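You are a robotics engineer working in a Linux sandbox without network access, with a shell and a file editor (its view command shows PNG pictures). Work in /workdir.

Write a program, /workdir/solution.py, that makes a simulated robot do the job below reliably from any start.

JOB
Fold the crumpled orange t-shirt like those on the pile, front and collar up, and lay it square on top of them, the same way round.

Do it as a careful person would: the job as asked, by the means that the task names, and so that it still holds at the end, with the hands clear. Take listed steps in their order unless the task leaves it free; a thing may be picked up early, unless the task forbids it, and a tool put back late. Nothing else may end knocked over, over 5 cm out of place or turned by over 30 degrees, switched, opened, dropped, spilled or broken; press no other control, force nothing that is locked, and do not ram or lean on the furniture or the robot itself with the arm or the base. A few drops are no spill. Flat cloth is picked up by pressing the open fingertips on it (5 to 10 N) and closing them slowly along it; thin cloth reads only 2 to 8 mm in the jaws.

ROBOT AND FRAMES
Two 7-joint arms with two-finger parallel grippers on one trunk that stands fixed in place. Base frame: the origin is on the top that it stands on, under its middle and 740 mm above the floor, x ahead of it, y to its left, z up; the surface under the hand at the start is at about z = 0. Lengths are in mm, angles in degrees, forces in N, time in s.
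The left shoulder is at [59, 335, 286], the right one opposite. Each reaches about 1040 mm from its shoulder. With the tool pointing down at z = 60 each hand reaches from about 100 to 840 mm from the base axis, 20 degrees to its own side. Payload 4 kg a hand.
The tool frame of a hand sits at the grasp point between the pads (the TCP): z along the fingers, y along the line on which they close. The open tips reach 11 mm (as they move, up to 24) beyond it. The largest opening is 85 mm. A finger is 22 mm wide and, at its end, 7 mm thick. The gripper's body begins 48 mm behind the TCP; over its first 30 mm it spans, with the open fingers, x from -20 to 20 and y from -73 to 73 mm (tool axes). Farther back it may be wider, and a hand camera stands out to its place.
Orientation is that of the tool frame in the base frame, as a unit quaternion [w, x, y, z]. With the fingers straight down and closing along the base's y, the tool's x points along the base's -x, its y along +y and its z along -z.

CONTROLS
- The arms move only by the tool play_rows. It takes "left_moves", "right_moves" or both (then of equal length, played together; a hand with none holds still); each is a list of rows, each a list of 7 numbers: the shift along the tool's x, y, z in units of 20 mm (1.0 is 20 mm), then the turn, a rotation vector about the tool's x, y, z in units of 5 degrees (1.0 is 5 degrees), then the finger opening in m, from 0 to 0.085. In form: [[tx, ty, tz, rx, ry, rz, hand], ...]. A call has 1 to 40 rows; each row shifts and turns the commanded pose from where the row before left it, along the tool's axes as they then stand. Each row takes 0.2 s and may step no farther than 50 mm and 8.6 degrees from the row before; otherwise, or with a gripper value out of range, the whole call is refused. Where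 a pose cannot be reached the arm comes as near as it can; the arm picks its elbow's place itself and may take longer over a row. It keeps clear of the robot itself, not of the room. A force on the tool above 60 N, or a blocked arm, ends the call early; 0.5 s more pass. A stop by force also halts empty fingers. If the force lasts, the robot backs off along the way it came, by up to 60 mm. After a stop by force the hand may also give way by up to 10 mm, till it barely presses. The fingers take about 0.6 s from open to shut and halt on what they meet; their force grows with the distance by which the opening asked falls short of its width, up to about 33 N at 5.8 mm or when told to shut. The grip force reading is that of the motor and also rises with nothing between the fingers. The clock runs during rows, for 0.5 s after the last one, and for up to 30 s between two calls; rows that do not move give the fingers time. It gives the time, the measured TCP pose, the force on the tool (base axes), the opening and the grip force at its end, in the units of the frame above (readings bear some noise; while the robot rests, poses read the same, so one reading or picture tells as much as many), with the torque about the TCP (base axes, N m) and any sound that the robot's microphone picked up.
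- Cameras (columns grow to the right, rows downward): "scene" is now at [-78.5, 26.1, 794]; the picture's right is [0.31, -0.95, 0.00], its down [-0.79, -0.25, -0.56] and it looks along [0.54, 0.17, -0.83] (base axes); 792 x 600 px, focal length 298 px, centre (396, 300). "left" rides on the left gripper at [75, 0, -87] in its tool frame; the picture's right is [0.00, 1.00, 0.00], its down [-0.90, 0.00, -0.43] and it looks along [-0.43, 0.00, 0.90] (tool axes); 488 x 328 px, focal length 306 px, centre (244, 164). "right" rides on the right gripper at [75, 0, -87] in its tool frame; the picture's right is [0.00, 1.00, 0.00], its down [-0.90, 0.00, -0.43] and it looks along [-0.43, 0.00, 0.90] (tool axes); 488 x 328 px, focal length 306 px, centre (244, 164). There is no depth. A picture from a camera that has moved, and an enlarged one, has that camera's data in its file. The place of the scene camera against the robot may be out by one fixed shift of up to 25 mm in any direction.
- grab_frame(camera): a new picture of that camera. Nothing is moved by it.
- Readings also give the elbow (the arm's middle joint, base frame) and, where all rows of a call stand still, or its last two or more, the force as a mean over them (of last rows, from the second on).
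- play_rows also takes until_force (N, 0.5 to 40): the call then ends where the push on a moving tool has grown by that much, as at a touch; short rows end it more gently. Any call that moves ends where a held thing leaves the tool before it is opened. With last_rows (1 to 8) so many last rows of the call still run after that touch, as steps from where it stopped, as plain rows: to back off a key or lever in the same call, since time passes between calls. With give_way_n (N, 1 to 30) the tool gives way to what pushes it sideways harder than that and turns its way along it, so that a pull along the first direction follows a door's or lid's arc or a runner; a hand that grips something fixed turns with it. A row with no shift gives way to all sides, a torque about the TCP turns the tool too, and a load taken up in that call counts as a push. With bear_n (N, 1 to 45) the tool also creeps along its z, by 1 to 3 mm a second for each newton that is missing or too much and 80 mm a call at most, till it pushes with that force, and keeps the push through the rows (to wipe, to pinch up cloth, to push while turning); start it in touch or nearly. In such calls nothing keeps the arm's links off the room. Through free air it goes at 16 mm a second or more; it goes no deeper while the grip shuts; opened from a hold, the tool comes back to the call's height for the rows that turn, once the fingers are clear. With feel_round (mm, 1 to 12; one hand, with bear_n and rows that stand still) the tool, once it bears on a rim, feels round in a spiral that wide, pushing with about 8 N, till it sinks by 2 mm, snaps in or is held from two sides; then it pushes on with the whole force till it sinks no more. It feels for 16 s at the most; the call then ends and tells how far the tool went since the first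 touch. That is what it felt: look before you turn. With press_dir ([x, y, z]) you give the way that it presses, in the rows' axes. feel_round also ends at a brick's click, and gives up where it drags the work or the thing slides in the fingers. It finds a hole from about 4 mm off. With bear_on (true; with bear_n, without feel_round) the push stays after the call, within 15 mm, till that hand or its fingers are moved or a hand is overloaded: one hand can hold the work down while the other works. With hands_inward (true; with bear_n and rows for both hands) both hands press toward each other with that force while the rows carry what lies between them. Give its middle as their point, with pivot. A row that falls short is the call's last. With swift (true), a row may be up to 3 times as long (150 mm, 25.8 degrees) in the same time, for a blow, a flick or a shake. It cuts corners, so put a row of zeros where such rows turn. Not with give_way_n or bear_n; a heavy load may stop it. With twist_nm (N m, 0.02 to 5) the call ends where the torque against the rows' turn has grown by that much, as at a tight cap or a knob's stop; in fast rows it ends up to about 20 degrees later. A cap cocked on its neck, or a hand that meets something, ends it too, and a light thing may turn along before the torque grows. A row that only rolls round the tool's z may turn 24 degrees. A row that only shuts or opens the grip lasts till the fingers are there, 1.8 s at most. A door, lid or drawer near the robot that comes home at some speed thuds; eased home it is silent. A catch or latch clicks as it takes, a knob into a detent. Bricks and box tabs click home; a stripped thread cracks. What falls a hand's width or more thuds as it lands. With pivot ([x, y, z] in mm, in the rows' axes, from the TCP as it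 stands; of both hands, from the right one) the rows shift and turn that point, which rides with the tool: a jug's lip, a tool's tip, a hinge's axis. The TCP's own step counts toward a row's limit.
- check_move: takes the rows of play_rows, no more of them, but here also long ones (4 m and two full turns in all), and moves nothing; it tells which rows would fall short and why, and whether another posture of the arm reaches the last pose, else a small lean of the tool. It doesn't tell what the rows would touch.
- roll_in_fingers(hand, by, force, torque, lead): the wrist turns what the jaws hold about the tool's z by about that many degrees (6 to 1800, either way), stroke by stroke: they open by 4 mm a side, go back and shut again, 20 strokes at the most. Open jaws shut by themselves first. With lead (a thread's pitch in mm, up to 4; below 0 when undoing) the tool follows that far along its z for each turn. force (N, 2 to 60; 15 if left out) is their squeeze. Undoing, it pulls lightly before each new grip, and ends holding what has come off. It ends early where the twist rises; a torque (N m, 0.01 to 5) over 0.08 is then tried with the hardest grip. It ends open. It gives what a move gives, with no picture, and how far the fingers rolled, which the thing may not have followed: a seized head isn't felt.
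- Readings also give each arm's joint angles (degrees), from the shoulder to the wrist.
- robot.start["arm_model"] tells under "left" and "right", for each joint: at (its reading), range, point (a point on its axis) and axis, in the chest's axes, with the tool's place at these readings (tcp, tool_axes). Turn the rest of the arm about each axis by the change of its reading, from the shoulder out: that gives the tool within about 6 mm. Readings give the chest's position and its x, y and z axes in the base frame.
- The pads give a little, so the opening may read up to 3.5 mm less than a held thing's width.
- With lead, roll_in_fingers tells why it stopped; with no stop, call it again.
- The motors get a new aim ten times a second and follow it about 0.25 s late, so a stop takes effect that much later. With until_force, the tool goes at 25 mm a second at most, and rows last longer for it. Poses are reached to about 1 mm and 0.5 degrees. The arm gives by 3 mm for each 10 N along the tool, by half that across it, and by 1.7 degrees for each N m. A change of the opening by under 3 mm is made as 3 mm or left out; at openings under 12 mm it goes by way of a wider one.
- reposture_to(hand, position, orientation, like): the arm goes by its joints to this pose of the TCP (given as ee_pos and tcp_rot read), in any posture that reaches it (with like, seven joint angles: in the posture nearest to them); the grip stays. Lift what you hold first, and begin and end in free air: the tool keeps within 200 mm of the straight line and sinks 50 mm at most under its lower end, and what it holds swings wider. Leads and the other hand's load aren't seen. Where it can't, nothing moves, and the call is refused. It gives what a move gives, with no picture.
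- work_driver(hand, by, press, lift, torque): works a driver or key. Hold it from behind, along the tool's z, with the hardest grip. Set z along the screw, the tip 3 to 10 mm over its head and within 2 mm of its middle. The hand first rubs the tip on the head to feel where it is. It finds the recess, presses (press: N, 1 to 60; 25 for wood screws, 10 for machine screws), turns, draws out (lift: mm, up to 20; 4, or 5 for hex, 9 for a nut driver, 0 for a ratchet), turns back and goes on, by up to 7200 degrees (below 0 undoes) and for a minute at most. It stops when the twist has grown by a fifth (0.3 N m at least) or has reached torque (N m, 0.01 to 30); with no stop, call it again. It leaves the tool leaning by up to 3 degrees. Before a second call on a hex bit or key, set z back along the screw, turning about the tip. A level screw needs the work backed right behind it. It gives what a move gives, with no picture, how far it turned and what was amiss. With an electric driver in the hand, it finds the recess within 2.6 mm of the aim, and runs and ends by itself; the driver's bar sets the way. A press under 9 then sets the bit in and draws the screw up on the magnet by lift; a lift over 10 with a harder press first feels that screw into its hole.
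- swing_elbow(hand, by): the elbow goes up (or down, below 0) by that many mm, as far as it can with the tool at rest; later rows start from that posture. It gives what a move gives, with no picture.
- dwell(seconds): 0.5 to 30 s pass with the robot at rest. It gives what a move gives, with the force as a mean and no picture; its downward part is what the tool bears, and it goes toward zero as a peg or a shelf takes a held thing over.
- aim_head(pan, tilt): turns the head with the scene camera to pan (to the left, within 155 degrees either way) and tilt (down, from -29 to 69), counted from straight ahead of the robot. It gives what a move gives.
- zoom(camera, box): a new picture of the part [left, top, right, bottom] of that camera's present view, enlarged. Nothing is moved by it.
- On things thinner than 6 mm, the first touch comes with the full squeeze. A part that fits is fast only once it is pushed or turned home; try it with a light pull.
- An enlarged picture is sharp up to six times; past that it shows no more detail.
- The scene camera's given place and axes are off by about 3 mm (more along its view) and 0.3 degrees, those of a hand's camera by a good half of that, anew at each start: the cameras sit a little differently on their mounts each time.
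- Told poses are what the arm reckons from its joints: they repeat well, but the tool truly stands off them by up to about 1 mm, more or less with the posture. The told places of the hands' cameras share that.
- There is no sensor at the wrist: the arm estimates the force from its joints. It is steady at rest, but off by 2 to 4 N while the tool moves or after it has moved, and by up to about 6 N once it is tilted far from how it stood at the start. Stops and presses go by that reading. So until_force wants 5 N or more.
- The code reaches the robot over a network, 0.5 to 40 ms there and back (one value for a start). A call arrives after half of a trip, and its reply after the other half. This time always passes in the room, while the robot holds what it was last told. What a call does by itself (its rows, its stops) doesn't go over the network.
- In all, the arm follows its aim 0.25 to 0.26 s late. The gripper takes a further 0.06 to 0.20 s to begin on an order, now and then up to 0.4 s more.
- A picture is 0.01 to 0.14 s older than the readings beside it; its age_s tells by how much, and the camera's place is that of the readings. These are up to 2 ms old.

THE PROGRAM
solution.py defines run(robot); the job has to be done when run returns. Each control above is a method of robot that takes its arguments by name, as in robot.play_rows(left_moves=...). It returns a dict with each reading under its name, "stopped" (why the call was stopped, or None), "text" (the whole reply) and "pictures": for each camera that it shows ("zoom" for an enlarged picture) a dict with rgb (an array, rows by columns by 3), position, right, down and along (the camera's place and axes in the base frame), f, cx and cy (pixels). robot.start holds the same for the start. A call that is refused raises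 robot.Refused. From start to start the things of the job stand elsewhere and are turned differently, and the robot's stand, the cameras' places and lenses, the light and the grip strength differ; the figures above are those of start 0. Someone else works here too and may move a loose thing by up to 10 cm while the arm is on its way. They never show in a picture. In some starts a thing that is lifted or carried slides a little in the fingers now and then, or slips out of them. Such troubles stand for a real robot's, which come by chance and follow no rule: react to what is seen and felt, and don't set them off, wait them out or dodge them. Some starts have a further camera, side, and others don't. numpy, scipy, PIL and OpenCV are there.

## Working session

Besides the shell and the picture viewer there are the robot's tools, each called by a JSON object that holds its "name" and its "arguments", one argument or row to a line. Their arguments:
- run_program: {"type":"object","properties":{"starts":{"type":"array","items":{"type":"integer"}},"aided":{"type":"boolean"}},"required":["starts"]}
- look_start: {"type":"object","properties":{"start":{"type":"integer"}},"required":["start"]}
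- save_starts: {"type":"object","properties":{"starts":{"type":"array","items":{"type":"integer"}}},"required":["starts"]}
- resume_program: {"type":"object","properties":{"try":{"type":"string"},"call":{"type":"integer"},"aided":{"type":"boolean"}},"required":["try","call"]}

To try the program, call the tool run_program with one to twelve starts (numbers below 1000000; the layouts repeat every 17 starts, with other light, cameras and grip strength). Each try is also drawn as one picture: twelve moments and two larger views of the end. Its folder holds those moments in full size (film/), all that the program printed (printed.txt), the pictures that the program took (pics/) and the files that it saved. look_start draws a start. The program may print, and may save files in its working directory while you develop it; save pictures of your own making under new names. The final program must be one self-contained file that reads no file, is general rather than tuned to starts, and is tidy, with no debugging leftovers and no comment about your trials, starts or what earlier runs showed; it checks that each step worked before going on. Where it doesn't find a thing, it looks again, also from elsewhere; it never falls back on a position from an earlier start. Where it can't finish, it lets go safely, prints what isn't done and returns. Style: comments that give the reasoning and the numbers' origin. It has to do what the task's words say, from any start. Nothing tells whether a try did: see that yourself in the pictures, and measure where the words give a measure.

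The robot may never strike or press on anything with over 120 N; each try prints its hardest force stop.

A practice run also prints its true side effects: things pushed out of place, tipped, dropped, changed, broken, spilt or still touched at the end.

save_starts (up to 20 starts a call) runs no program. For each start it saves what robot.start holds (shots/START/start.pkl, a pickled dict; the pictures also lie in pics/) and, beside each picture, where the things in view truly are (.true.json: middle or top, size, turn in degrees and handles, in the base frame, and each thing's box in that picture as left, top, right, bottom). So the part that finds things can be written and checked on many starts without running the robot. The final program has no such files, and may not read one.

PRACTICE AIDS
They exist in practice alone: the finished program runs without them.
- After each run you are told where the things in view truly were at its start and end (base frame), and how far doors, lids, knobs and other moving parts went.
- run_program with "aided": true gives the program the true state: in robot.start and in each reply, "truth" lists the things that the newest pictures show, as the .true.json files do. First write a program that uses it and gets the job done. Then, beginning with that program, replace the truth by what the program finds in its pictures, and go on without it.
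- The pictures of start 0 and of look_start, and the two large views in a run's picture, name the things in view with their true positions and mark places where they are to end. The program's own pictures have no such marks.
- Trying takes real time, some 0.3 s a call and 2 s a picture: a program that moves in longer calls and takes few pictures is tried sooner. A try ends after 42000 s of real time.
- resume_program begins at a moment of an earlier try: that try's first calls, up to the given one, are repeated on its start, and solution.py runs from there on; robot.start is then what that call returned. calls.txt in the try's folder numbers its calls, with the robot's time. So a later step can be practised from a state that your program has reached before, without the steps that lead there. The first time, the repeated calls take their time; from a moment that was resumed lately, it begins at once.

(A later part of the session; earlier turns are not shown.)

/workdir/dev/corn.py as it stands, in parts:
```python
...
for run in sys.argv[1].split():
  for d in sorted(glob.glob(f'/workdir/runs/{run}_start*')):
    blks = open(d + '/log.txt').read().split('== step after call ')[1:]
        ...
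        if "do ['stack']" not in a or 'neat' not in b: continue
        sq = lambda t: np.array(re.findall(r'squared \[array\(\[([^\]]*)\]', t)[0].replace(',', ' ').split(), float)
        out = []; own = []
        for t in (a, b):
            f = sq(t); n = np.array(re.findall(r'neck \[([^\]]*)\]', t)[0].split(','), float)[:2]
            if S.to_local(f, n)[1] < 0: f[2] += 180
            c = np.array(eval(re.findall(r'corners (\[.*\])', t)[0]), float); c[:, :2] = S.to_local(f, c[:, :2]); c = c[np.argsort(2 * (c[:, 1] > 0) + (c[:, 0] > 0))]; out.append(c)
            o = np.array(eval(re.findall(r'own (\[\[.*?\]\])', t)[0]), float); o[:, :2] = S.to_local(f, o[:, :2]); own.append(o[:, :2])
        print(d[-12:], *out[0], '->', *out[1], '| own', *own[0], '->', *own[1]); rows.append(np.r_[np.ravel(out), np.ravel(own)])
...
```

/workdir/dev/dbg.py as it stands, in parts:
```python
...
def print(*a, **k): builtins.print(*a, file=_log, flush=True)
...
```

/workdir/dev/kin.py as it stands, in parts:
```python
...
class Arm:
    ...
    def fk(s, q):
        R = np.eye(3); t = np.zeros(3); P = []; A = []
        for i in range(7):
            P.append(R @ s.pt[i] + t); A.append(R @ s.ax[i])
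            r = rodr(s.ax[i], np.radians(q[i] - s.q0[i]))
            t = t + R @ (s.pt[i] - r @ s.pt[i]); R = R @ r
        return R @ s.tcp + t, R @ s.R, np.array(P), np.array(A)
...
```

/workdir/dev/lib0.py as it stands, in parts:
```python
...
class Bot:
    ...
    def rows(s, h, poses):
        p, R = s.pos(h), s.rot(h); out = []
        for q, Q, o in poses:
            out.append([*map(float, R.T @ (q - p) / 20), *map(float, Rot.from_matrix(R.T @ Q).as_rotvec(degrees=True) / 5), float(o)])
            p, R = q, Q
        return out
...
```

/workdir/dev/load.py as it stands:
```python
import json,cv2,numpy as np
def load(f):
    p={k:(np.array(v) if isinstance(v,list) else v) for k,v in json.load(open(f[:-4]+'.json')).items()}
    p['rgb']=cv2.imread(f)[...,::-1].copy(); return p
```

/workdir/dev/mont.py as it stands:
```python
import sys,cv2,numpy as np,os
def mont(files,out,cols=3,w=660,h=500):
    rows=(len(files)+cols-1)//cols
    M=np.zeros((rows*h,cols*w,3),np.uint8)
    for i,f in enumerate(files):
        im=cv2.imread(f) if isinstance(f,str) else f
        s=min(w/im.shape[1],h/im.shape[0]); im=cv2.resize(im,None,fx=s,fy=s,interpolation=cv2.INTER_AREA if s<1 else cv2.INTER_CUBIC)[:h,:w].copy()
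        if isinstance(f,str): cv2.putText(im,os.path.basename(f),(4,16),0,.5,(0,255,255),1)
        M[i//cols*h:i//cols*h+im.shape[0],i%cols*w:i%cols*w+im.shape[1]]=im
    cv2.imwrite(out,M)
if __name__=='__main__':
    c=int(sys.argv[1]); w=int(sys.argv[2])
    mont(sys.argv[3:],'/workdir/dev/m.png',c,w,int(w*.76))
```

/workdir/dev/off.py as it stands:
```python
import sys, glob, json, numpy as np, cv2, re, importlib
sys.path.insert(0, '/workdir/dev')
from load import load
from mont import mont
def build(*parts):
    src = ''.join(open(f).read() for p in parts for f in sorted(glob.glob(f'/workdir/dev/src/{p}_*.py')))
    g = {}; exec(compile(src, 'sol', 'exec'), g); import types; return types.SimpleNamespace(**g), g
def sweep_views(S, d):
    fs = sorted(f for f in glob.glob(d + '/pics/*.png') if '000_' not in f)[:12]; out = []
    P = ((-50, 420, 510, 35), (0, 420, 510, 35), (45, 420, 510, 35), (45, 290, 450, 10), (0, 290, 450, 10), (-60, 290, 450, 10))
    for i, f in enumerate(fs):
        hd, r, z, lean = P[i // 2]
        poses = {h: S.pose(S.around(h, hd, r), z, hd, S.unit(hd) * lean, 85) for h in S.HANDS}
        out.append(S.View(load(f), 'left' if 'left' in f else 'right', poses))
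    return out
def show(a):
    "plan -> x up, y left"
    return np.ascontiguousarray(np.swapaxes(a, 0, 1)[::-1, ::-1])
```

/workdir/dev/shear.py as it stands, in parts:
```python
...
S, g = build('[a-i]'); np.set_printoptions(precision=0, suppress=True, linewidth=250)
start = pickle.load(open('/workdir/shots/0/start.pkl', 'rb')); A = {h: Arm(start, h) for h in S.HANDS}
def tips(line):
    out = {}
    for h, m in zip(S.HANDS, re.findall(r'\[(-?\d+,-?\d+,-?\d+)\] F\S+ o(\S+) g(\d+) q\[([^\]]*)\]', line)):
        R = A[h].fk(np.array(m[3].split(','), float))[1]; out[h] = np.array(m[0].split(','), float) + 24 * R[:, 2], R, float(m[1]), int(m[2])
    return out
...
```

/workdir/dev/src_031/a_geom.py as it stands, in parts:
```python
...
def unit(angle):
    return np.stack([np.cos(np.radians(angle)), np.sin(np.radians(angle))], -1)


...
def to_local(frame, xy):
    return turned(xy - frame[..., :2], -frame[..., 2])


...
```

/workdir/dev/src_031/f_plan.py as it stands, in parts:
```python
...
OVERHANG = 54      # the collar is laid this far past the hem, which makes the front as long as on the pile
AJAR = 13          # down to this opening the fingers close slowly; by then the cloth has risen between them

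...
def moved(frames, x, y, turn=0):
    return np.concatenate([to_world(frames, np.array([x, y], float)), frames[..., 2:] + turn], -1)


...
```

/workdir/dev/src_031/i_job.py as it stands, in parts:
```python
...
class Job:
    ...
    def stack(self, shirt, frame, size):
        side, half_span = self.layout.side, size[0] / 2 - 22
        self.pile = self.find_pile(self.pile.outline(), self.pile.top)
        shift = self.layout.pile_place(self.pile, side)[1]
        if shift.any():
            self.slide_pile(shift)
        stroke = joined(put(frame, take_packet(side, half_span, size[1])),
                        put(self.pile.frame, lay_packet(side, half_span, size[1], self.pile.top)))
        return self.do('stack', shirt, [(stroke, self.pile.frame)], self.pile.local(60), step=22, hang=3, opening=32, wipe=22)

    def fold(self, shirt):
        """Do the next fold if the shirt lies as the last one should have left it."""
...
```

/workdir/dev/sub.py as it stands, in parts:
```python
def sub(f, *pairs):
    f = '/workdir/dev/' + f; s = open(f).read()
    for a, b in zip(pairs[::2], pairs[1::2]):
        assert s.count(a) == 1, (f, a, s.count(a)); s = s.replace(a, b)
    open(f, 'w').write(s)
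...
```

```bash
cd /workdir/dev; grep -n "== step" ../runs/031_start153/log.txt | tail -6 | cut -c1-200; awk '/do \[.half.\]/{f=1} f' ../runs/031_start153/log.txt | cut -c1-260 | grep -v "pic zoom"
```

```text
166:== step after call 122 things [(array([687., 478.]), 417), (array([-212.,  120.]), 341)] ['spread', 'hem', 'hem']
187:== step after call 135 things [(array([683., 480.]), 416), (array([-212.,  120.]), 341)] ['hem', 'hem', 'side']
204:== step after call 146 things [(array([683., 480.]), 416), (array([-212.,  120.]), 341)] ['hem', 'side', 'side']
223:== step after call 160 things [(array([683., 480.]), 416), (array([-212.,  120.]), 341)] ['side', 'side', 'tow']
244:== step after call 176 things [(array([683., 480.]), 416), (array([-210.,  120.]), 345)] ['side', 'tow', 'half']
274:== step after call 198 things [(array([660., 471.]), 401), (array([-211.,  121.]), 344)] ['tow', 'half', 'stack']
-- do ['half'] t=372.9 rating 6.9
#168 [6430s t=377.2 cpu0.5] approach11  [311,267,116] F[0,0,1] o62.0 g0 q[23,16,16,132,-12,39,34] | [424,188,114] F[0,0,0] o60.1 g0 q[39,64,-19,42,-4,84,-80]
#169 [6431s t=378.8 cpu0.0] straighten0  [311,267,116] F[0,0,1] o62.0 g0 q[23,16,16,132,-12,39,34] | [424,189,114] F[0,-1,0] o60.1 g0 q[45,62,-1,43,-19,86,-74]
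#170 pic left cpu0.0 own [[217, -121, 34], [143, -92, 17], [358, 194, 16], [310, 184, 15]] neck [387.0, 249.0, 2.0] open 0.54 top 37.0 corners [[310, 285, 10], [92, -59, 23], [236, -161, 10], [449, 189, 3]]
   aim left [295. 244.   2. 328.  -6.  -2.  60.] moved -4
#171 pic right cpu0.0 own [[217, -121, 34], [143, -92, 17], [358, 194, 16], [310, 184, 15]] neck [387.0, 249.0, 2.0] open 0.54 top 37.0 corners [[310, 285, 10], [92, -59, 23], [236, -161, 10], [449, 189, 3]]
   aim right [410. 178.   2. 328. -21.   7.  60.] moved -15
#172 [6470s t=380.6 cpu0.0] pinch4  [312,271,22] F[-1,0,2] o59.3 g0 q[15,33,7,137,-22,17,44] | [433,202,24] F[1,-2,4] o60.1 g0 q[45,71,-1,40,-20,80,-71]
#173 [6551s t=382.6 cpu0.0] pinch7  [299,245,27] F[1,3,5] o12.1 g1 q[19,32,6,138,-24,17,41] | [419,176,29] F[2,1,5] o11.3 g1 q[44,66,-1,52,-20,74,-69]
#174 [6724s t=388.1 cpu0.0] pinch1  [298,245,28] F[-1,-1,4] o4.3 g44 q[18,32,5,138,-24,17,41] | [418,175,29] F[1,-1,4] o3.5 g16 q[44,66,-1,52,-20,74,-69]
#175 [6803s t=391.8 cpu0.0] lead15  [97,-74,46] F[-1,1,1] o3.9 g43 q[83,35,7,118,-28,28,-21] | [220,-153,46] F[1,1,1] o3.5 g17 q[20,35,-7,131,-24,35,-36]
#176 [6842s t=393.8 cpu0.0] release7  [69,-118,117] F[-1,-1,-1] o16.0 g0 q[92,30,12,107,-22,42,-33] | [194,-198,116] F[2,0,0] o16.4 g0 q[16,20,-4,135,-19,47,-36]
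== step after call 176 things [(array([683., 480.]), 416), (array([-210.,  120.]), 345)] ['side', 'tow', 'half']
#177 [6868s t=396.4 cpu0.1] look_at6  [198,-56,341] F[-2,-1,-1] o85.0 g0 q[104,10,27,92,11,74,-55] | [317,-107,261] F[2,2,-1] o85.0 g0 q[28,12,-2,103,-12,72,-75]
#178 pic left cpu0.0 own [[181, -170, 14], [118, -140, 11], [77, -70, 8], [133, -83, 18]] neck [115.0, -186.0, 2.0] open 0.29 top 39.0 corners [[134, 51, 11], [34, -135, 27], [202, -211, 17], [298, -40, 19]]
#179 pic right cpu0.1 own [[181, -170, 14], [118, -140, 11], [77, -70, 8], [133, -83, 18]] neck [115.0, -186.0, 2.0] open 0.29 top 39.0 corners [[134, 51, 11], [34, -135, 27], [202, -211, 17], [298, -40, 19]]
   print area 2616 at [-3. 37.] views 2
#180 pic left cpu0.2 own [[181, -170, 14], [118, -140, 11], [77, -70, 8], [133, -83, 18]] neck [115.0, -186.0, 2.0] open 0.29 top 39.0 corners [[134, 51, 11], [34, -135, 27], [202, -211, 17], [298, -40, 19]]
#181 pic left cpu0.0 own [[181, -170, 14], [118, -140, 11], [77, -70, 8], [133, -83, 18]] neck [115.0, -186.0, 2.0] open 0.29 top 39.0 corners [[134, 51, 11], [34, -135, 27], [202, -211, 17], [298, -40, 19]]
#182 pic right cpu0.0 own [[181, -170, 14], [118, -140, 11], [77, -70, 8], [133, -83, 18]] neck [115.0, -186.0, 2.0] open 0.29 top 39.0 corners [[134, 51, 11], [34, -135, 27], [202, -211, 17], [298, -40, 19]]
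#183 pic right cpu0.0 own [[181, -170, 14], [118, -140, 11], [77, -70, 8], [133, -83, 18]] neck [115.0, -186.0, 2.0] open 0.29 top 39.0 corners [[134, 51, 11], [34, -135, 27], [202, -211, 17], [298, -40, 19]]
   squared [array([164., -86., 329.]), array([193., 220.]), np.float64(14.0)] print
   faces_up True print
#184 [6875s t=401.1 cpu0.1] look_at15  [591,461,420] F[-2,1,0] o85.0 g0 q[28,24,58,69,-13,76,-35] | [420,166,498] F[-1,1,-2] o85.0 g0 q[57,18,-13,64,31,67,-109]
#185 [6878s t=405.2 cpu0.0] straighten0  [590,461,420] F[-2,0,0] o85.0 g0 q[-6,19,0,67,14,76,-54] | [420,166,498] F[-1,1,-2] o85.0 g0 q[57,18,-13,64,31,67,-109]
#186 pic left cpu0.0 own [[181, -170, 14], [118, -140, 11], [77, -70, 8], [133, -83, 18]] neck [115.0, -186.0, 2.0] open 0.29 top 39.0 corners [[134, 51, 11], [34, -135, 27], [202, -211, 17], [298, -40, 19]]
   find_pile {'frame': array([656., 483.,  47.]), 'size': array([192., 231.]), 'top': np.float64(38.00081598286436), 'body': array([185., 219.])}
-- do ['stack'] t=405.2 rating 5.2
#187 [6882s t=408.1 cpu0.4] approach9  [338,170,333] F[1,0,-1] o62.4 g0 q[22,10,-19,92,11,89,-56] | [279,-32,375] F[1,1,0] o62.4 g0 q[38,9,-12,85,-5,87,-83]
#188 [6885s t=410.6 cpu0.0] approach9  [152,44,122] F[0,0,0] o40.6 g0 q[37,19,-30,130,0,32,-35] | [279,-32,121] F[0,0,1] o40.2 g0 q[38,32,-9,106,-8,56,-71]
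#189 [6886s t=412.7 cpu0.0] straighten0  [152,44,122] F[-1,1,-1] o40.6 g0 q[61,16,-2,130,-17,33,-17] | [279,-32,121] F[0,0,1] o40.2 g0 q[38,31,-9,106,-8,56,-71]
#190 pic left cpu0.0 own [[181, -170, 14], [118, -140, 11], [77, -70, 8], [133, -83, 18]] neck [115.0, -186.0, 2.0] open 0.29 top 39.0 corners [[134, 51, 11], [34, -135, 27], [202, -211, 17], [298, -40, 19]]
   aim left [137.  21.   4. 689.  -8.  -6.  39.] moved 4
#191 pic right cpu0.0 own [[181, -170, 14], [118, -140, 11], [77, -70, 8], [133, -83, 18]] neck [115.0, -186.0, 2.0] open 0.29 top 39.0 corners [[134, 51, 11], [34, -135, 27], [202, -211, 17], [298, -40, 19]]
   aim right [262. -51.   4. 689. -17.  -1.  39.] moved 2
#192 [6902s t=414.1 cpu0.0] pinch4  [150,41,28] F[-1,0,6] o40.6 g1 q[55,33,-10,135,-24,11,-9] | [279,-34,28] F[0,-1,6] o40.6 g1 q[38,42,-9,109,-8,42,-69]
#193 [6956s t=415.8 cpu0.0] pinch6  [142,24,31] F[2,4,10] o13.3 g5 q[60,33,-7,134,-25,13,-12] | [271,-49,31] F[2,3,11] o12.9 g5 q[37,40,-9,114,-9,38,-68]
#194 [7000s t=416.9 cpu0.0] pinch1  [142,23,30] F[1,2,12] o9.0 g26 q[60,33,-8,133,-24,13,-12] | [270,-50,32] F[0,-1,10] o7.4 g24 q[37,40,-9,114,-9,39,-68]
#195 [7082s t=420.1 cpu0.0] lead13  [63,-104,259] F[1,0,0] o7.0 g20 q[86,16,4,97,-10,63,-48] | [197,-184,256] F[0,1,0] o7.0 g23 q[6,10,-15,117,-16,82,-46]
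#196 [7212s t=425.3 cpu0.1] carry23  [612,625,326] F[-5,-5,-1] o6.6 g18 q[-22,42,9,41,1,91,135] | [504,505,310] F[4,2,-2] o6.6 g20 q[58,60,-2,36,-22,24,-125]
#197 [7277s t=428.9 cpu0.0] lead15  [771,484,85] F[-5,-2,1] o6.6 g18 q[-11,65,4,39,-3,69,136] | [659,364,78] F[3,2,-1] o6.6 g21 q[43,74,-6,37,-24,26,-111]
#198 [7303s t=431.6 cpu0.0] release7  [799,458,154] F[0,-1,0] o32.0 g0 q[-9,68,4,18,-3,85,133] | [685,339,144] F[-1,0,1] o31.6 g0 q[40,70,-7,34,-19,33,-113]
== step after call 198 things [(array([660., 471.]), 401), (array([-211.,  121.]), 344)] ['tow', 'half', 'stack']
#199 [7306s t=434.8 cpu0.1] look_at9  [694,465,328] F[0,0,1] o58.9 g0 q[-4,36,18,55,-12,74,73] | [570,287,286] F[-1,0,-2] o58.9 g0 q[53,47,8,50,-10,48,-129]
#200 [7307s t=437.1 cpu0.0] look_at9  [588,464,499] F[-1,0,0] o85.0 g0 q[6,17,32,58,-12,84,7] | [464,223,419] F[0,1,-1] o85.0 g0 q[66,37,17,41,2,78,-136]
#201 pic left cpu0.0 own [[579, 483, 59], [633, 553, 57], [690, 561, 53], [629, 513, 51]] neck [577.0, 534.0, 43.0] open 0.3 top 76.0 corners [[667, 619, 52], [531, 443, 36], [691, 342, 48], [807, 477, 47]]
   print area 2768 at [43. -6.] views 1
#202 pic left cpu0.2 own [[579, 483, 59], [633, 553, 57], [690, 561, 53], [629, 513, 51]] neck [577.0, 534.0, 43.0] open 0.3 top 76.0 corners [[667, 619, 52], [531, 443, 36], [691, 342, 48], [807, 477, 47]]
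#203 pic left cpu0.0 own [[579, 483, 59], [633, 553, 57], [690, 561, 53], [629, 513, 51]] neck [577.0, 534.0, 43.0] open 0.3 top 76.0 corners [[667, 619, 52], [531, 443, 36], [691, 342, 48], [807, 477, 47]]
#204 pic right cpu0.0 own [[579, 483, 59], [633, 553, 57], [690, 561, 53], [629, 513, 51]] neck [577.0, 534.0, 43.0] open 0.3 top 76.0 corners [[667, 619, 52], [531, 443, 36], [691, 342, 48], [807, 477, 47]]
#205 pic right cpu0.0 own [[579, 483, 59], [633, 553, 57], [690, 561, 53], [629, 513, 51]] neck [577.0, 534.0, 43.0] open 0.3 top 76.0 corners [[667, 619, 52], [531, 443, 36], [691, 342, 48], [807, 477, 47]]
   squared [array([664., 475.,  48.]), array([201., 213.]), np.float64(13.0)] print
   squared [array([664., 475.,  48.]), array([201., 213.]), np.float64(13.0)] print
   collar -15.0 print
   faces_up True print
   neat False
   hem None print
capped
```

```bash
cd /workdir/dev; cat > slant.py <<'E'
"""slant.py runs: grips and ends of the half fold in the strip's frame, and the slant that results"""
from off import *
from kin import Arm
import zlib, base64, pickle
S, g = build('[a-i]'); np.set_printoptions(precision=0, suppress=True, linewidth=250)
start = pickle.load(open('/workdir/shots/0/start.pkl', 'rb')); A = {h: Arm(start, h) for h in S.HANDS}; rows = []
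def tips(line):
    out = {}
    for h, m in zip(S.HANDS, re.findall(r'\[(-?\d+,-?\d+,-?\d+)\] F\S+ o(\S+) g(\d+) q\[([^\]]*)\]', line)):
        R = A[h].fk(np.array(m[3].split(','), float))[1]; out[h] = np.array(m[0].split(','), float) + 24 * R[:, 2], R, float(m[1]), int(m[2])
    return out
sq = lambda t: np.array(re.findall(r'squared \[array\(\[([^\]]*)\]', t)[0].replace(',', ' ').split(), float)
nk = lambda t: np.array(re.findall(r'neck \[([^\]]*)\]', t)[0].split(','), float)[:2]
hem = lambda t: np.array(eval(re.findall(r'own (\[\[.*?\]\])', t)[0]), float)[:2, :2].mean(0)
for run in sys.argv[1].split():
  for d in sorted(glob.glob(f'/workdir/runs/{run}_start*')):
    blks = open(d + '/log.txt').read().split('== step after call ')[1:]
    for a, b, c in zip(blks, blks[1:], blks[2:]):
        if "do ['half']" not in a or "do ['stack']" not in b or 'neat' not in c: continue
        L = a.split("do ['half']")[1].split('\n'); G = tips([l for l in L if ' pinch1 ' in l][0]); E = tips([l for l in L if ' lead' in l][-1])
        f = S.moved(sq(a), 0, 0, 180); f1 = S.moved(sq(b), 0, 0, 180); f2 = sq(c); hs = sorted(S.HANDS, key=lambda h: S.to_local(f, G[h][0][:2])[0])
        mv = np.array([int(re.findall(f'aim {h} .* moved (\\S+)', '\n'.join(L))[0]) for h in hs]); g_, e_ = [np.array([S.to_local(f, T[h][0][:2]) for h in hs]) for T in (G, E)]
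        tip = lambda T: np.array([np.degrees(np.arcsin(T[h][1][:2, 2] @ S.unit(f[2]))) for h in hs]); fold = (g_ + e_)[:, 1] / 2
        n = [S.to_local(q, nk(t))[0] for q, t in ((f, a), (f1, b), (f2, c))]; hm = [S.to_local(q, hem(t))[0] for q, t in ((f, a), (f1, b), (f2, c))]
        B = int(d.split('start')[1]) % 17 in (2, 9, 11)
        print(d[-12:], 'AB'[B], 'moved', mv, 'grip', *g_, 'end', *e_, 'tip', tip(G), tip(E), 'o', [G[h][2] for h in hs], f'fold slant {fold[1] - fold[0]:.0f}', 'neck', np.array(n), 'hem', np.array(hm))
        rows.append([1, n[0], fold[1] - fold[0], B, n[2], hm[2] - hm[0]])
R = np.array(rows, float); X = R[:, :4]; b = np.linalg.lstsq(X, R[:, 4:], rcond=None)[0]; sd = (R[:, 4:] - X @ b).std(0)
np.set_printoptions(precision=2); print('1, neck, slant, B ->', b.T, 'sd', sd, 'se', np.sqrt(np.diag(np.linalg.inv(X.T @ X))) * sd[0], 'mean', R.mean(0))
E
python3 slant.py "026 027 028 031"
```

```text
/026_start12 A moved [-7  2] grip [ -68. -160.] [  81. -157.] end [-74. 218.] [ 83. 216.] tip [22. 13.] [14.  2.] o [3.6, 6.5] fold slant 1 neck [ 2.  6. -4.] hem [-1.  4. -1.]
/026_start20 A moved [-8  3] grip [ -61. -160.] [  77. -162.] end [-62. 218.] [ 80. 216.] tip [22.  3.] [24.  4.] o [5.9, 5.9] fold slant -2 neck [13. 11.  3.] hem [ 2.  4. 19.]
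/026_start22 A moved [-10  -4] grip [ -55. -180.] [  69. -168.] end [-59. 219.] [ 69. 218.] tip [22.  4.] [25. -3.] o [3.6, 5.3] fold slant 6 neck [ -0.  -7. -14.] hem [ 0.  4. 12.]
/026_start25 A moved [-4  3] grip [ -55. -169.] [  70. -158.] end [-60. 216.] [ 71. 218.] tip [22.  4.] [25.  1.] o [3.6, 6.8] fold slant 7 neck [-0. -4. -6.] hem [ 6.  7. 17.]
/026_start32 A moved [-11   6] grip [ -59. -175.] [  77. -159.] end [-65. 219.] [ 77. 218.] tip [22. 12.] [22.  1.] o [2.8, 4.4] fold slant 7 neck [  0. -14.  -5.] hem [-0.  5. 27.]
s/026_start4 A moved [-4  0] grip [ -62. -161.] [  75. -158.] end [-65. 218.] [ 77. 218.] tip [14.  4.] [18. -3.] o [6.5, 4.9] fold slant 1 neck [-1. -0. -3.] hem [-2.  1.  7.]
/026_start77 B moved [ 2 -9] grip [ -65. -164.] [  54. -176.] end [-70. 216.] [ 54. 216.] tip [ -6. -14.] [ -2. -10.] o [6.4, 4.0] fold slant -6 neck [5. 9. 5.] hem [2. 3. 7.]
/027_start35 A moved [-13   6] grip [ -53. -170.] [  70. -152.] end [-58. 217.] [ 71. 214.] tip [22.  3.] [25.  1.] o [2.9, 4.3] fold slant 7 neck [-1. -2.  4.] hem [ 3.  8. 12.]
/027_start37 A moved [ 1 -6] grip [ -50. -170.] [  51. -170.] end [-51. 219.] [ 58. 217.] tip [22. -4.] [30. -4.] o [6.1, 4.5] fold slant -1 neck [-11.   1. -14.] hem [-12. -10. -16.]
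/027_start39 A moved [-1 -1] grip [ -53. -170.] [  68. -158.] end [-56. 216.] [ 70. 215.] tip [22.  4.] [24. -3.] o [5.9, 4.4] fold slant 5 neck [-11. -16. -24.] hem [-6. -9. -8.]
/027_start40 A moved [-5 -3] grip [ -54. -177.] [  65. -170.] end [-59. 218.] [ 65. 216.] tip [22.  4.] [25. -4.] o [3.5, 4.4] fold slant 2 neck [ -4. -15. -13.] hem [-13.  -8. -10.]
/027_start41 A moved [-2 -4] grip [ -59. -159.] [  67. -165.] end [-62. 219.] [ 74. 217.] tip [23.  3.] [24.  1.] o [6.5, 6.5] fold slant -4 neck [  3.  -5. -14.] hem [2. 7. 4.]
/027_start42 A moved [-6 -1] grip [ -53. -175.] [  69. -165.] end [-57. 222.] [ 72. 221.] tip [21.  4.] [24.  2.] o [3.1, 6.4] fold slant 4 neck [-2. -3. -5.] hem [-2.  0. -5.]
/027_start46 A moved [-3 -2] grip [ -56. -172.] [  66. -163.] end [-58. 217.] [ 69. 215.] tip [22.  4.] [25. -4.] o [5.1, 6.7] fold slant 4 neck [ -8.  -6. -12.] hem [1. 4. 4.]
/027_start48 A moved [-6 -5] grip [ -53. -172.] [  66. -170.] end [-57. 220.] [ 67. 217.] tip [21.  5.] [36.  7.] o [4.1, 4.1] fold slant -0 neck [ 3. -7. -4.] hem [ 0.  2. 13.]
/027_start62 B moved [ 1 -9] grip [ -66. -165.] [  60. -174.] end [-70. 216.] [ 58. 217.] tip [-1. -7.] [ 0. -9.] o [4.7, 6.8] fold slant -4 neck [  0. -12.  -0.] hem [ 4. -1. 18.]
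/027_start87 B moved [ -1 -11] grip [ -53. -175.] [  55. -168.] end [-61. 217.] [ 53. 216.] tip [-0. -6.] [-0. -9.] o [6.2, 3.5] fold slant 2 neck [ -1. -28. -26.] hem [ 2. -5. 16.]
028_start104 B moved [ -2 -11] grip [ -63. -162.] [  61. -175.] end [-70. 219.] [ 56. 218.] tip [ 0. -7.] [ 0. -9.] o [6.5, 5.0] fold slant -7 neck [ 3. -5. -6.] hem [-4. -4. 15.]
028_start111 B moved [-6 -6] grip [ -66. -171.] [  62. -166.] end [-71. 217.] [ 61. 216.] tip [-0. -6.] [-7. -8.] o [3.7, 4.1] fold slant 2 neck [ -7. -14. -26.] hem [-6. -4. -4.]
028_start113 B moved [ -5 -13] grip [ -63. -168.] [  58. -177.] end [-68. 217.] [ 60. 214.] tip [-0. -7.] [ 0. -9.] o [7.6, 6.8] fold slant -6 neck [  1.  -5. -10.] hem [-2. -3. 30.]
028_start128 B moved [ 4 -5] grip [ -72. -159.] [  59. -178.] end [-76. 219.] [ 62. 217.] tip [-7. -6.] [-9. -9.] o [4.4, 4.8] fold slant -10 neck [  9. -15.   2.] hem [ 2.  2. 22.]
028_start130 B moved [ -9 -13] grip [ -61. -180.] [  59. -174.] end [-68. 218.] [ 59. 217.] tip [-0. -7.] [ 0. -9.] o [6.8, 6.1] fold slant 3 neck [ -2.  -7. -25.] hem [-2. -1. 13.]
/028_start47 A moved [-15  -3] grip [ -56. -170.] [  68. -175.] end [-57. 219.] [ 72. 217.] tip [22.  4.] [25. -3.] o [3.6, 7.5] fold slant -4 neck [6. 8. 1.] hem [-1. -1. 14.]
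/028_start49 A moved [-7 -3] grip [ -54. -177.] [  65. -166.] end [-59. 218.] [ 63. 217.] tip [22.  4.] [24. -3.] o [6.7, 7.2] fold slant 5 neck [-0. -3. -9.] hem [-7. -1. -2.]
/028_start50 A moved [ 0 -3] grip [ -61. -156.] [  74. -165.] end [-66. 220.] [ 77. 219.] tip [22.  3.] [24.  2.] o [4.3, 4.3] fold slant -5 neck [  0.  -9. -42.] hem [ 0. 11.  3.]
/028_start65 A moved [-12   1] grip [ -65. -174.] [  75. -163.] end [-69. 222.] [ 75. 223.] tip [22.  4.] [24.  7.] o [3.2, 4.8] fold slant 6 neck [  4.  -4. -17.] hem [-4.  2. 15.]
/028_start96 B moved [-3  0] grip [ -62. -176.] [  61. -160.] end [-72. 219.] [ 59. 218.] tip [ 0. -7.] [ -1. -10.] o [6.5, 7.1] fold slant 7 neck [ 0.  7. -3.] hem [ -4. -14.  30.]
031_start153 A moved [-15  -4] grip [ -59. -166.] [  73. -162.] end [-64. 217.] [ 74. 216.] tip [22.  4.] [25.  5.] o [3.5, 4.3] fold slant 2 neck [ -2. -10. -14.] hem [-15. -23.  -7.]
031_start154 A moved [-6 -3] grip [ -61. -158.] [  72. -174.] end [-67. 218.] [ 72. 219.] tip [22.  4.] [23.  1.] o [3.9, 6.0] fold slant -8 neck [19. 23. -0.] hem [ 1. 16. 19.]
031_start155 B moved [-3 -3] grip [ -69. -171.] [  63. -160.] end [-71. 221.] [ 66. 219.] tip [-1. -7.] [-1. -8.] o [3.2, 4.0] fold slant 4 neck [-12. -18. -25.] hem [ 1.  2. 24.]
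031_start156 A moved [-12   5] grip [ -57. -171.] [  67. -155.] end [-59. 219.] [ 71. 217.] tip [22.  4.] [25. -3.] o [4.1, 6.5] fold slant 7 neck [ -3.  -6. -13.] hem [-2.  0. 12.]
031_start157 A moved [-12  -2] grip [ -62. -174.] [  72. -164.] end [-61. 220.] [ 79. 215.] tip [14.  5.] [22.  1.] o [3.1, 4.3] fold slant 3 neck [ -3.  -9. -14.] hem [-1. -1. 10.]
031_start158 A moved [-9 -6] grip [ -58. -170.] [  69. -166.] end [-62. 220.] [ 71. 218.] tip [22.  4.] [24.  1.] o [4.0, 4.3] fold slant 1 neck [  3.   1. -26.] hem [ 2.  1. 12.]
031_start162 B moved [-3 -5] grip [ -64. -158.] [  59. -173.] end [-69. 215.] [ 57. 214.] tip [ 1. -7.] [ -8. -10.] o [4.7, 4.0] fold slant -8 neck [14. 10. -2.] hem [-4. -4. -4.]
031_start164 B moved [ 1 -9] grip [ -63. -154.] [  59. -176.] end [-70. 214.] [ 58. 214.] tip [ 1. -8.] [ 1. -2.] o [6.3, 3.5] fold slant -11 neck [16.  7.  8.] hem [ 0. -1. 22.]
031_start166 A moved [-11   1] grip [ -59. -176.] [  77. -156.] end [-64. 219.] [ 77. 218.] tip [22.  3.] [18.  2.] o [4.4, 6.4] fold slant 10 neck [  1.  -8. -10.] hem [-5.  0.  7.]
031_start167 A moved [-9 -2] grip [ -58. -168.] [  66. -166.] end [-64. 221.] [ 65. 219.] tip [13. -3.] [34.  8.] o [5.3, 4.0] fold slant 0 neck [ -1.  -6. -20.] hem [-2. -5.  1.]
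031_start168 A moved [-14   1] grip [ -56. -171.] [  69. -163.] end [-61. 219.] [ 72. 219.] tip [22.  4.] [24. -2.] o [4.1, 4.8] fold slant 4 neck [-2. 13.  1.] hem [-6.  3. 10.]
031_start169 A moved [-7  9] grip [ -57. -164.] [  68. -158.] end [-58. 222.] [ 73. 219.] tip [22.  4.] [25.  2.] o [4.8, 3.8] fold slant 2 neck [3. 2. 2.] hem [ 0.  4. 13.]
1, neck, slant, B -> [[-10.99   1.06   0.33   0.5 ]
 [  6.88   0.72   0.87  10.56]] sd [8.98 7.3 ] se [1.93 0.28 0.38 3.51] mean [ 1.    0.85  0.64  0.31 -9.73 11.29]
```

```bash
cd /workdir/dev; python3 - <<'E'
from sub import *
sub('src/i_job.py', "side, half_span = self.layout.side, size[0] / 2 - 22", "side, half_span = self.layout.side, size[0] / 2 - INSET")
sub('src/f_plan.py', "AJAR = 13 ", "INSET = 44\nAJAR = 13 ")
E
./build.sh 031_start153 176
```

```text
1858 solution.py
```

{"name": "resume_program", "arguments": {
  "try": "031_start153",
  "call": 176,
  "aided": true
}}

```text
start 153: the program ran to its end; ended at 445 s after 29 calls; force stops 0; side effects: none; picture: runs/032_start153/film.png
truly, at the start (base frame, mm): small t-shirt middle [428.0, 216.0, 24.0], its own corners (two of the hem, then the upper outer ends) [[401.0, 156.0, 1.0], [504.0, 195.0, 1.0], [391.0, 270.0, 1.0], [475.0, 189.0, 11.0]], the middle of its top edge [387.0, 221.0, 2.0], 22% lying open; folded small t-shirt middle [655.0, 484.0, 31.0], turned 46.0 degrees; folded small t-shirt middle [661.0, 489.0, 10.0], turned 44.0 degrees
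truly, at the end (base frame, mm): small t-shirt middle [670.0, 470.0, 54.0], its own corners (two of the hem, then the upper outer ends) [[563.0, 469.0, 49.0], [627.0, 553.0, 46.0], [677.0, 561.0, 54.0], [632.0, 509.0, 52.0]], the middle of its top edge [571.0, 524.0, 43.0], 30% lying open
```

```bash
cd /workdir/dev; ls ../runs | tail -3; grep -v "pic zoom" ../runs/032_start153/log.txt | cut -c1-250; python3 corn.py 032; python3 bbox.py 032; python3 shear.py 032; python3 neck.py 032; python3 top.py 032 153
```

```text
031_start168
031_start169
032_start153
== step after call 176 things [(array([683., 480.]), 416), (array([-210.,  120.]), 345)] ['side', 'tow', 'half']
#177 [4126s t=395.7 cpu2.6] look_at6  [198,-55,340] F[-2,0,-1] o85.0 g0 q[103,10,27,92,10,74,-55] | [318,-106,262] F[2,2,-1] o85.0 g0 q[28,12,-2,103,-12,72,-75]
#178 pic left cpu0.0 own [[181, -170, 13], [118, -140, 11], [77, -70, 8], [133, -83, 18]] neck [115.0, -187.0, 2.0] open 0.29 top 39.0 corners [[134, 51, 10], [34, -134, 25], [202, -211, 17], [298, -40, 19]]
#179 pic right cpu0.1 own [[181, -170, 13], [118, -140, 11], [77, -70, 8], [133, -83, 18]] neck [115.0, -187.0, 2.0] open 0.29 top 39.0 corners [[134, 51, 10], [34, -134, 25], [202, -211, 17], [298, -40, 19]]
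   print area 2636 at [-2. 37.] views 2
#180 pic left cpu0.2 own [[181, -170, 13], [118, -140, 11], [77, -70, 8], [133, -83, 18]] neck [115.0, -187.0, 2.0] open 0.29 top 39.0 corners [[134, 51, 10], [34, -134, 25], [202, -211, 17], [298, -40, 19]]
#181 pic left cpu0.0 own [[181, -170, 13], [118, -140, 11], [77, -70, 8], [133, -83, 18]] neck [115.0, -187.0, 2.0] open 0.29 top 39.0 corners [[134, 51, 10], [34, -134, 25], [202, -211, 17], [298, -40, 19]]
#182 pic right cpu0.0 own [[181, -170, 13], [118, -140, 11], [77, -70, 8], [133, -83, 18]] neck [115.0, -187.0, 2.0] open 0.29 top 39.0 corners [[134, 51, 10], [34, -134, 25], [202, -211, 17], [298, -40, 19]]
#183 pic right cpu0.0 own [[181, -170, 13], [118, -140, 11], [77, -70, 8], [133, -83, 18]] neck [115.0, -187.0, 2.0] open 0.29 top 39.0 corners [[134, 51, 10], [34, -134, 25], [202, -211, 17], [298, -40, 19]]
   squared [array([165., -86., 329.]), array([192., 220.]), np.float64(13.0)] print
   faces_up True print
#184 [4134s t=400.6 cpu0.1] look_at15  [591,460,421] F[-1,1,0] o85.0 g0 q[29,24,59,69,-13,76,-35] | [417,166,498] F[0,1,-1] o85.0 g0 q[57,18,-13,65,32,66,-109]
#185 [4138s t=404.7 cpu0.0] straighten0  [591,460,421] F[-2,-1,0] o85.0 g0 q[-6,19,0,67,14,76,-54] | [417,166,498] F[-1,1,-1] o85.0 g0 q[57,18,-13,65,32,66,-109]
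#186 pic left cpu0.0 own [[181, -170, 13], [118, -140, 11], [77, -70, 8], [133, -83, 18]] neck [115.0, -187.0, 2.0] open 0.29 top 39.0 corners [[134, 51, 10], [34, -134, 25], [202, -211, 17], [298, -40, 19]]
   thing {'name': 'folded small t-shirt', 'centre': [655.0, 484.0, 31.0], 'size': [189.0, 229.0, 21.0], 'yaw': 46.0, 'tilt': 0, 'foot_top_z': [21.0, 42.0]}
   thing {'name': 'folded small t-shirt', 'centre': [661.0, 489.0, 10.0], 'size': [189.0, 229.0, 21.0], 'yaw': 44.0, 'tilt': 0, 'foot_top_z': [-2.0, 22.0]}
   find_pile {'frame': array([655., 482.,  48.]), 'size': array([191., 231.]), 'top': np.float64(38.00081598286436), 'body': array([184., 219.])}
-- do ['stack'] t=404.7 rating 9.7
#187 [4144s t=410.4 cpu0.9] approach17  [174,32,120] F[0,0,0] o37.8 g0 q[48,17,-18,132,-1,25,-34] | [264,-23,121] F[1,-1,0] o39.4 g0 q[32,34,-13,105,-14,57,-66]
#188 [4146s t=411.7 cpu0.0] straighten0  [174,32,120] F[0,0,0] o37.8 g0 q[48,17,-18,132,-1,25,-34] | [264,-23,121] F[1,-1,1] o39.4 g0 q[41,33,0,106,-21,59,-58]
#189 pic left cpu0.0 own [[181, -170, 13], [118, -140, 11], [77, -70, 8], [133, -83, 18]] neck [115.0, -187.0, 2.0] open 0.29 top 39.0 corners [[134, 51, 10], [34, -134, 25], [202, -211, 17], [298, -40, 19]]
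   thing {'name': 'shallow wash basket', 'centre': [-211.0, 83.0, 28.0], 'size': [240.0, 260.0, 55.0], 'yaw': 53.0, 'tilt': 0, 'foot_top_z': [0.0, 55.0]}
   aim left [164.   7.   4. 689.  -2.  -9.  39.] moved 2
#190 pic right cpu0.0 own [[181, -170, 13], [118, -140, 11], [77, -70, 8], [133, -83, 18]] neck [115.0, -187.0, 2.0] open 0.29 top 39.0 corners [[134, 51, 10], [34, -134, 25], [202, -211, 17], [298, -40, 19]]
   aim right [245. -38.   4. 689. -24.   4.  39.] moved -1
#191 [4165s t=413.1 cpu0.0] pinch4  [176,28,28] F[-3,1,7] o37.8 g1 q[55,33,-11,138,3,2,-36] | [265,-22,29] F[4,-2,4] o39.4 g0 q[40,44,-2,108,-24,46,-53]
#192 [4227s t=414.8 cpu0.0] pinch6  [165,12,31] F[0,5,11] o12.9 g4 q[59,33,-10,135,1,4,-38] | [256,-38,31] F[3,1,8] o14.0 g6 q[39,42,-2,112,-24,44,-52]
#193 [4411s t=420.3 cpu0.0] pinch1  [165,11,31] F[-1,5,11] o7.0 g22 q[60,32,-9,135,1,4,-38] | [255,-39,32] F[3,-1,10] o7.4 g16 q[39,42,-2,112,-24,44,-52]
#194 [4528s t=424.3 cpu0.0] lead13  [91,-118,258] F[-1,-1,-1] o6.6 g20 q[74,15,-6,101,-11,54,-43] | [179,-174,254] F[1,1,1] o7.0 g13 q[10,13,-6,120,-22,84,-36]
#195 [4698s t=429.8 cpu0.1] carry22  [596,602,323] F[-1,0,0] o5.9 g17 q[-22,46,0,35,11,102,131] | [522,516,308] F[2,0,-1] o6.2 g10 q[54,66,-2,30,-49,29,-104]
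#196 [4827s t=433.5 cpu0.0] lead16  [750,462,85] F[-2,0,0] o5.1 g44 q[-18,62,-10,45,1,67,138] | [675,376,79] F[-1,2,3] o6.2 g11 q[41,78,-5,35,-47,24,-90]
#197 [4901s t=436.4 cpu0.0] release7  [778,436,154] F[-1,0,0] o32.0 g0 q[-14,64,-10,28,1,82,134] | [703,350,141] F[1,0,0] o32.4 g0 q[39,74,0,32,-45,32,-96]
== step after call 197 things [(array([650., 483.]), 401), (array([-211.,  121.]), 344)] ['tow', 'half', 'stack']
#198 [4905s t=440.1 cpu0.1] look_at9  [681,456,328] F[0,0,0] o59.3 g0 q[-12,34,3,57,-6,74,70] | [577,294,288] F[0,0,-1] o58.5 g0 q[58,47,22,52,-28,45,-118]
#199 [4907s t=442.1 cpu0.0] straighten0  [681,456,328] F[0,0,0] o59.3 g0 q[-12,34,3,57,-6,74,70] | [576,295,288] F[0,0,-1] o58.5 g0 q[49,47,0,52,-6,43,-130]
#200 [4909s t=444.4 cpu0.0] look_at9  [589,466,500] F[0,0,-2] o85.0 g0 q[-4,16,17,57,-7,84,4] | [464,223,419] F[-1,0,-1] o85.0 g0 q[64,36,10,41,6,78,-138]
#201 pic left cpu0.0 own [[563, 469, 49], [627, 553, 46], [677, 561, 54], [632, 509, 52]] neck [571.0, 524.0, 43.0] open 0.3 top 76.0 corners [[643, 608, 67], [538, 431, 25], [691, 337, 42], [803, 479, 51]]
   print area 2692 at [46. -9.] views 1
#202 pic left cpu0.2 own [[563, 469, 49], [627, 553, 46], [677, 561, 54], [632, 509, 52]] neck [571.0, 524.0, 43.0] open 0.3 top 76.0 corners [[643, 608, 67], [538, 431, 25], [691, 337, 42], [803, 479, 51]]
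#203 pic left cpu0.0 own [[563, 469, 49], [627, 553, 46], [677, 561, 54], [632, 509, 52]] neck [571.0, 524.0, 43.0] open 0.3 top 76.0 corners [[643, 608, 67], [538, 431, 25], [691, 337, 42], [803, 479, 51]]
#204 pic right cpu0.0 own [[563, 469, 49], [627, 553, 46], [677, 561, 54], [632, 509, 52]] neck [571.0, 524.0, 43.0] open 0.3 top 76.0 corners [[643, 608, 67], [538, 431, 25], [691, 337, 42], [803, 479, 51]]
#205 pic right cpu0.0 own [[563, 469, 49], [627, 553, 46], [677, 561, 54], [632, 509, 52]] neck [571.0, 524.0, 43.0] open 0.3 top 76.0 corners [[643, 608, 67], [538, 431, 25], [691, 337, 42], [803, 479, 51]]
   squared [array([662., 470.,  50.]), array([198., 219.]), np.float64(12.0)] print
   squared [array([662., 470.,  50.]), array([198., 219.]), np.float64(12.0)] print
   collar -14.0 print
   faces_up True print
   neat True
   way_home [0. 0.]
032_start153 [ -90. -108.   19.] [  97. -101.   10.] [-96.  88.  17.] [ 88. 109.  25.] -> [ -83. -108.   42.] [  98. -102.   51.] [-110.   70.   25.] [ 94. 103.  67.] | own [-57.  64.] [12. 70.] [84. 32.] [29. 14.] -> [-64.  75.] [41. 80.] [79. 47.] [11. 48.]
[[[ -90. -108.   19.]
  [  97. -101.   10.]
  [ -96.   88.   17.]
  [  88.  109.   25.]]

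 [[ -83. -108.   42.]
  [  98. -102.   51.]
  [-110.   70.   25.]
  [  94.  103.   67.]]] [[[-57.  64.]
  [ 12.  70.]
  [ 84.  32.]
  [ 29.  14.]]

 [[-64.  75.]
  [ 41.  80.]
  [ 79.  47.]
  [ 11.  48.]]]
032_start153 median [198. 218.] least rect [213. 230.] true corners [208. 212.] edges -x -y +x +y [21. 14.  3. -7.] fill 0.86 stray 11 True ['76']
[198. 218. 213. 230.  21.  14.   3.  -7.] [0. 0. 0. 0. 0. 0. 0. 0.]
032 153 A neck [ -3. 194.] -> [-26.  90.] res -23 turn -2 ->  2 mid [ -5. -13.] tip [22. -4.] [52.  2.] [50.  1.] lean [29. 11.] [ 16. -10.] tw [72. 25.] o [6.2, 5.9]
half  -8/-36 [190. 193. 194.] stack -17/-14 [186. 201. 210.] 
half mean [ -8. -28. 190. 193. 194.] sd [0. 0. 0. 0. 0.] max err 28.0
stack mean [-17.   3. 186. 201. 210.] sd [0. 0. 0. 0. 0.] max err 3.0
```

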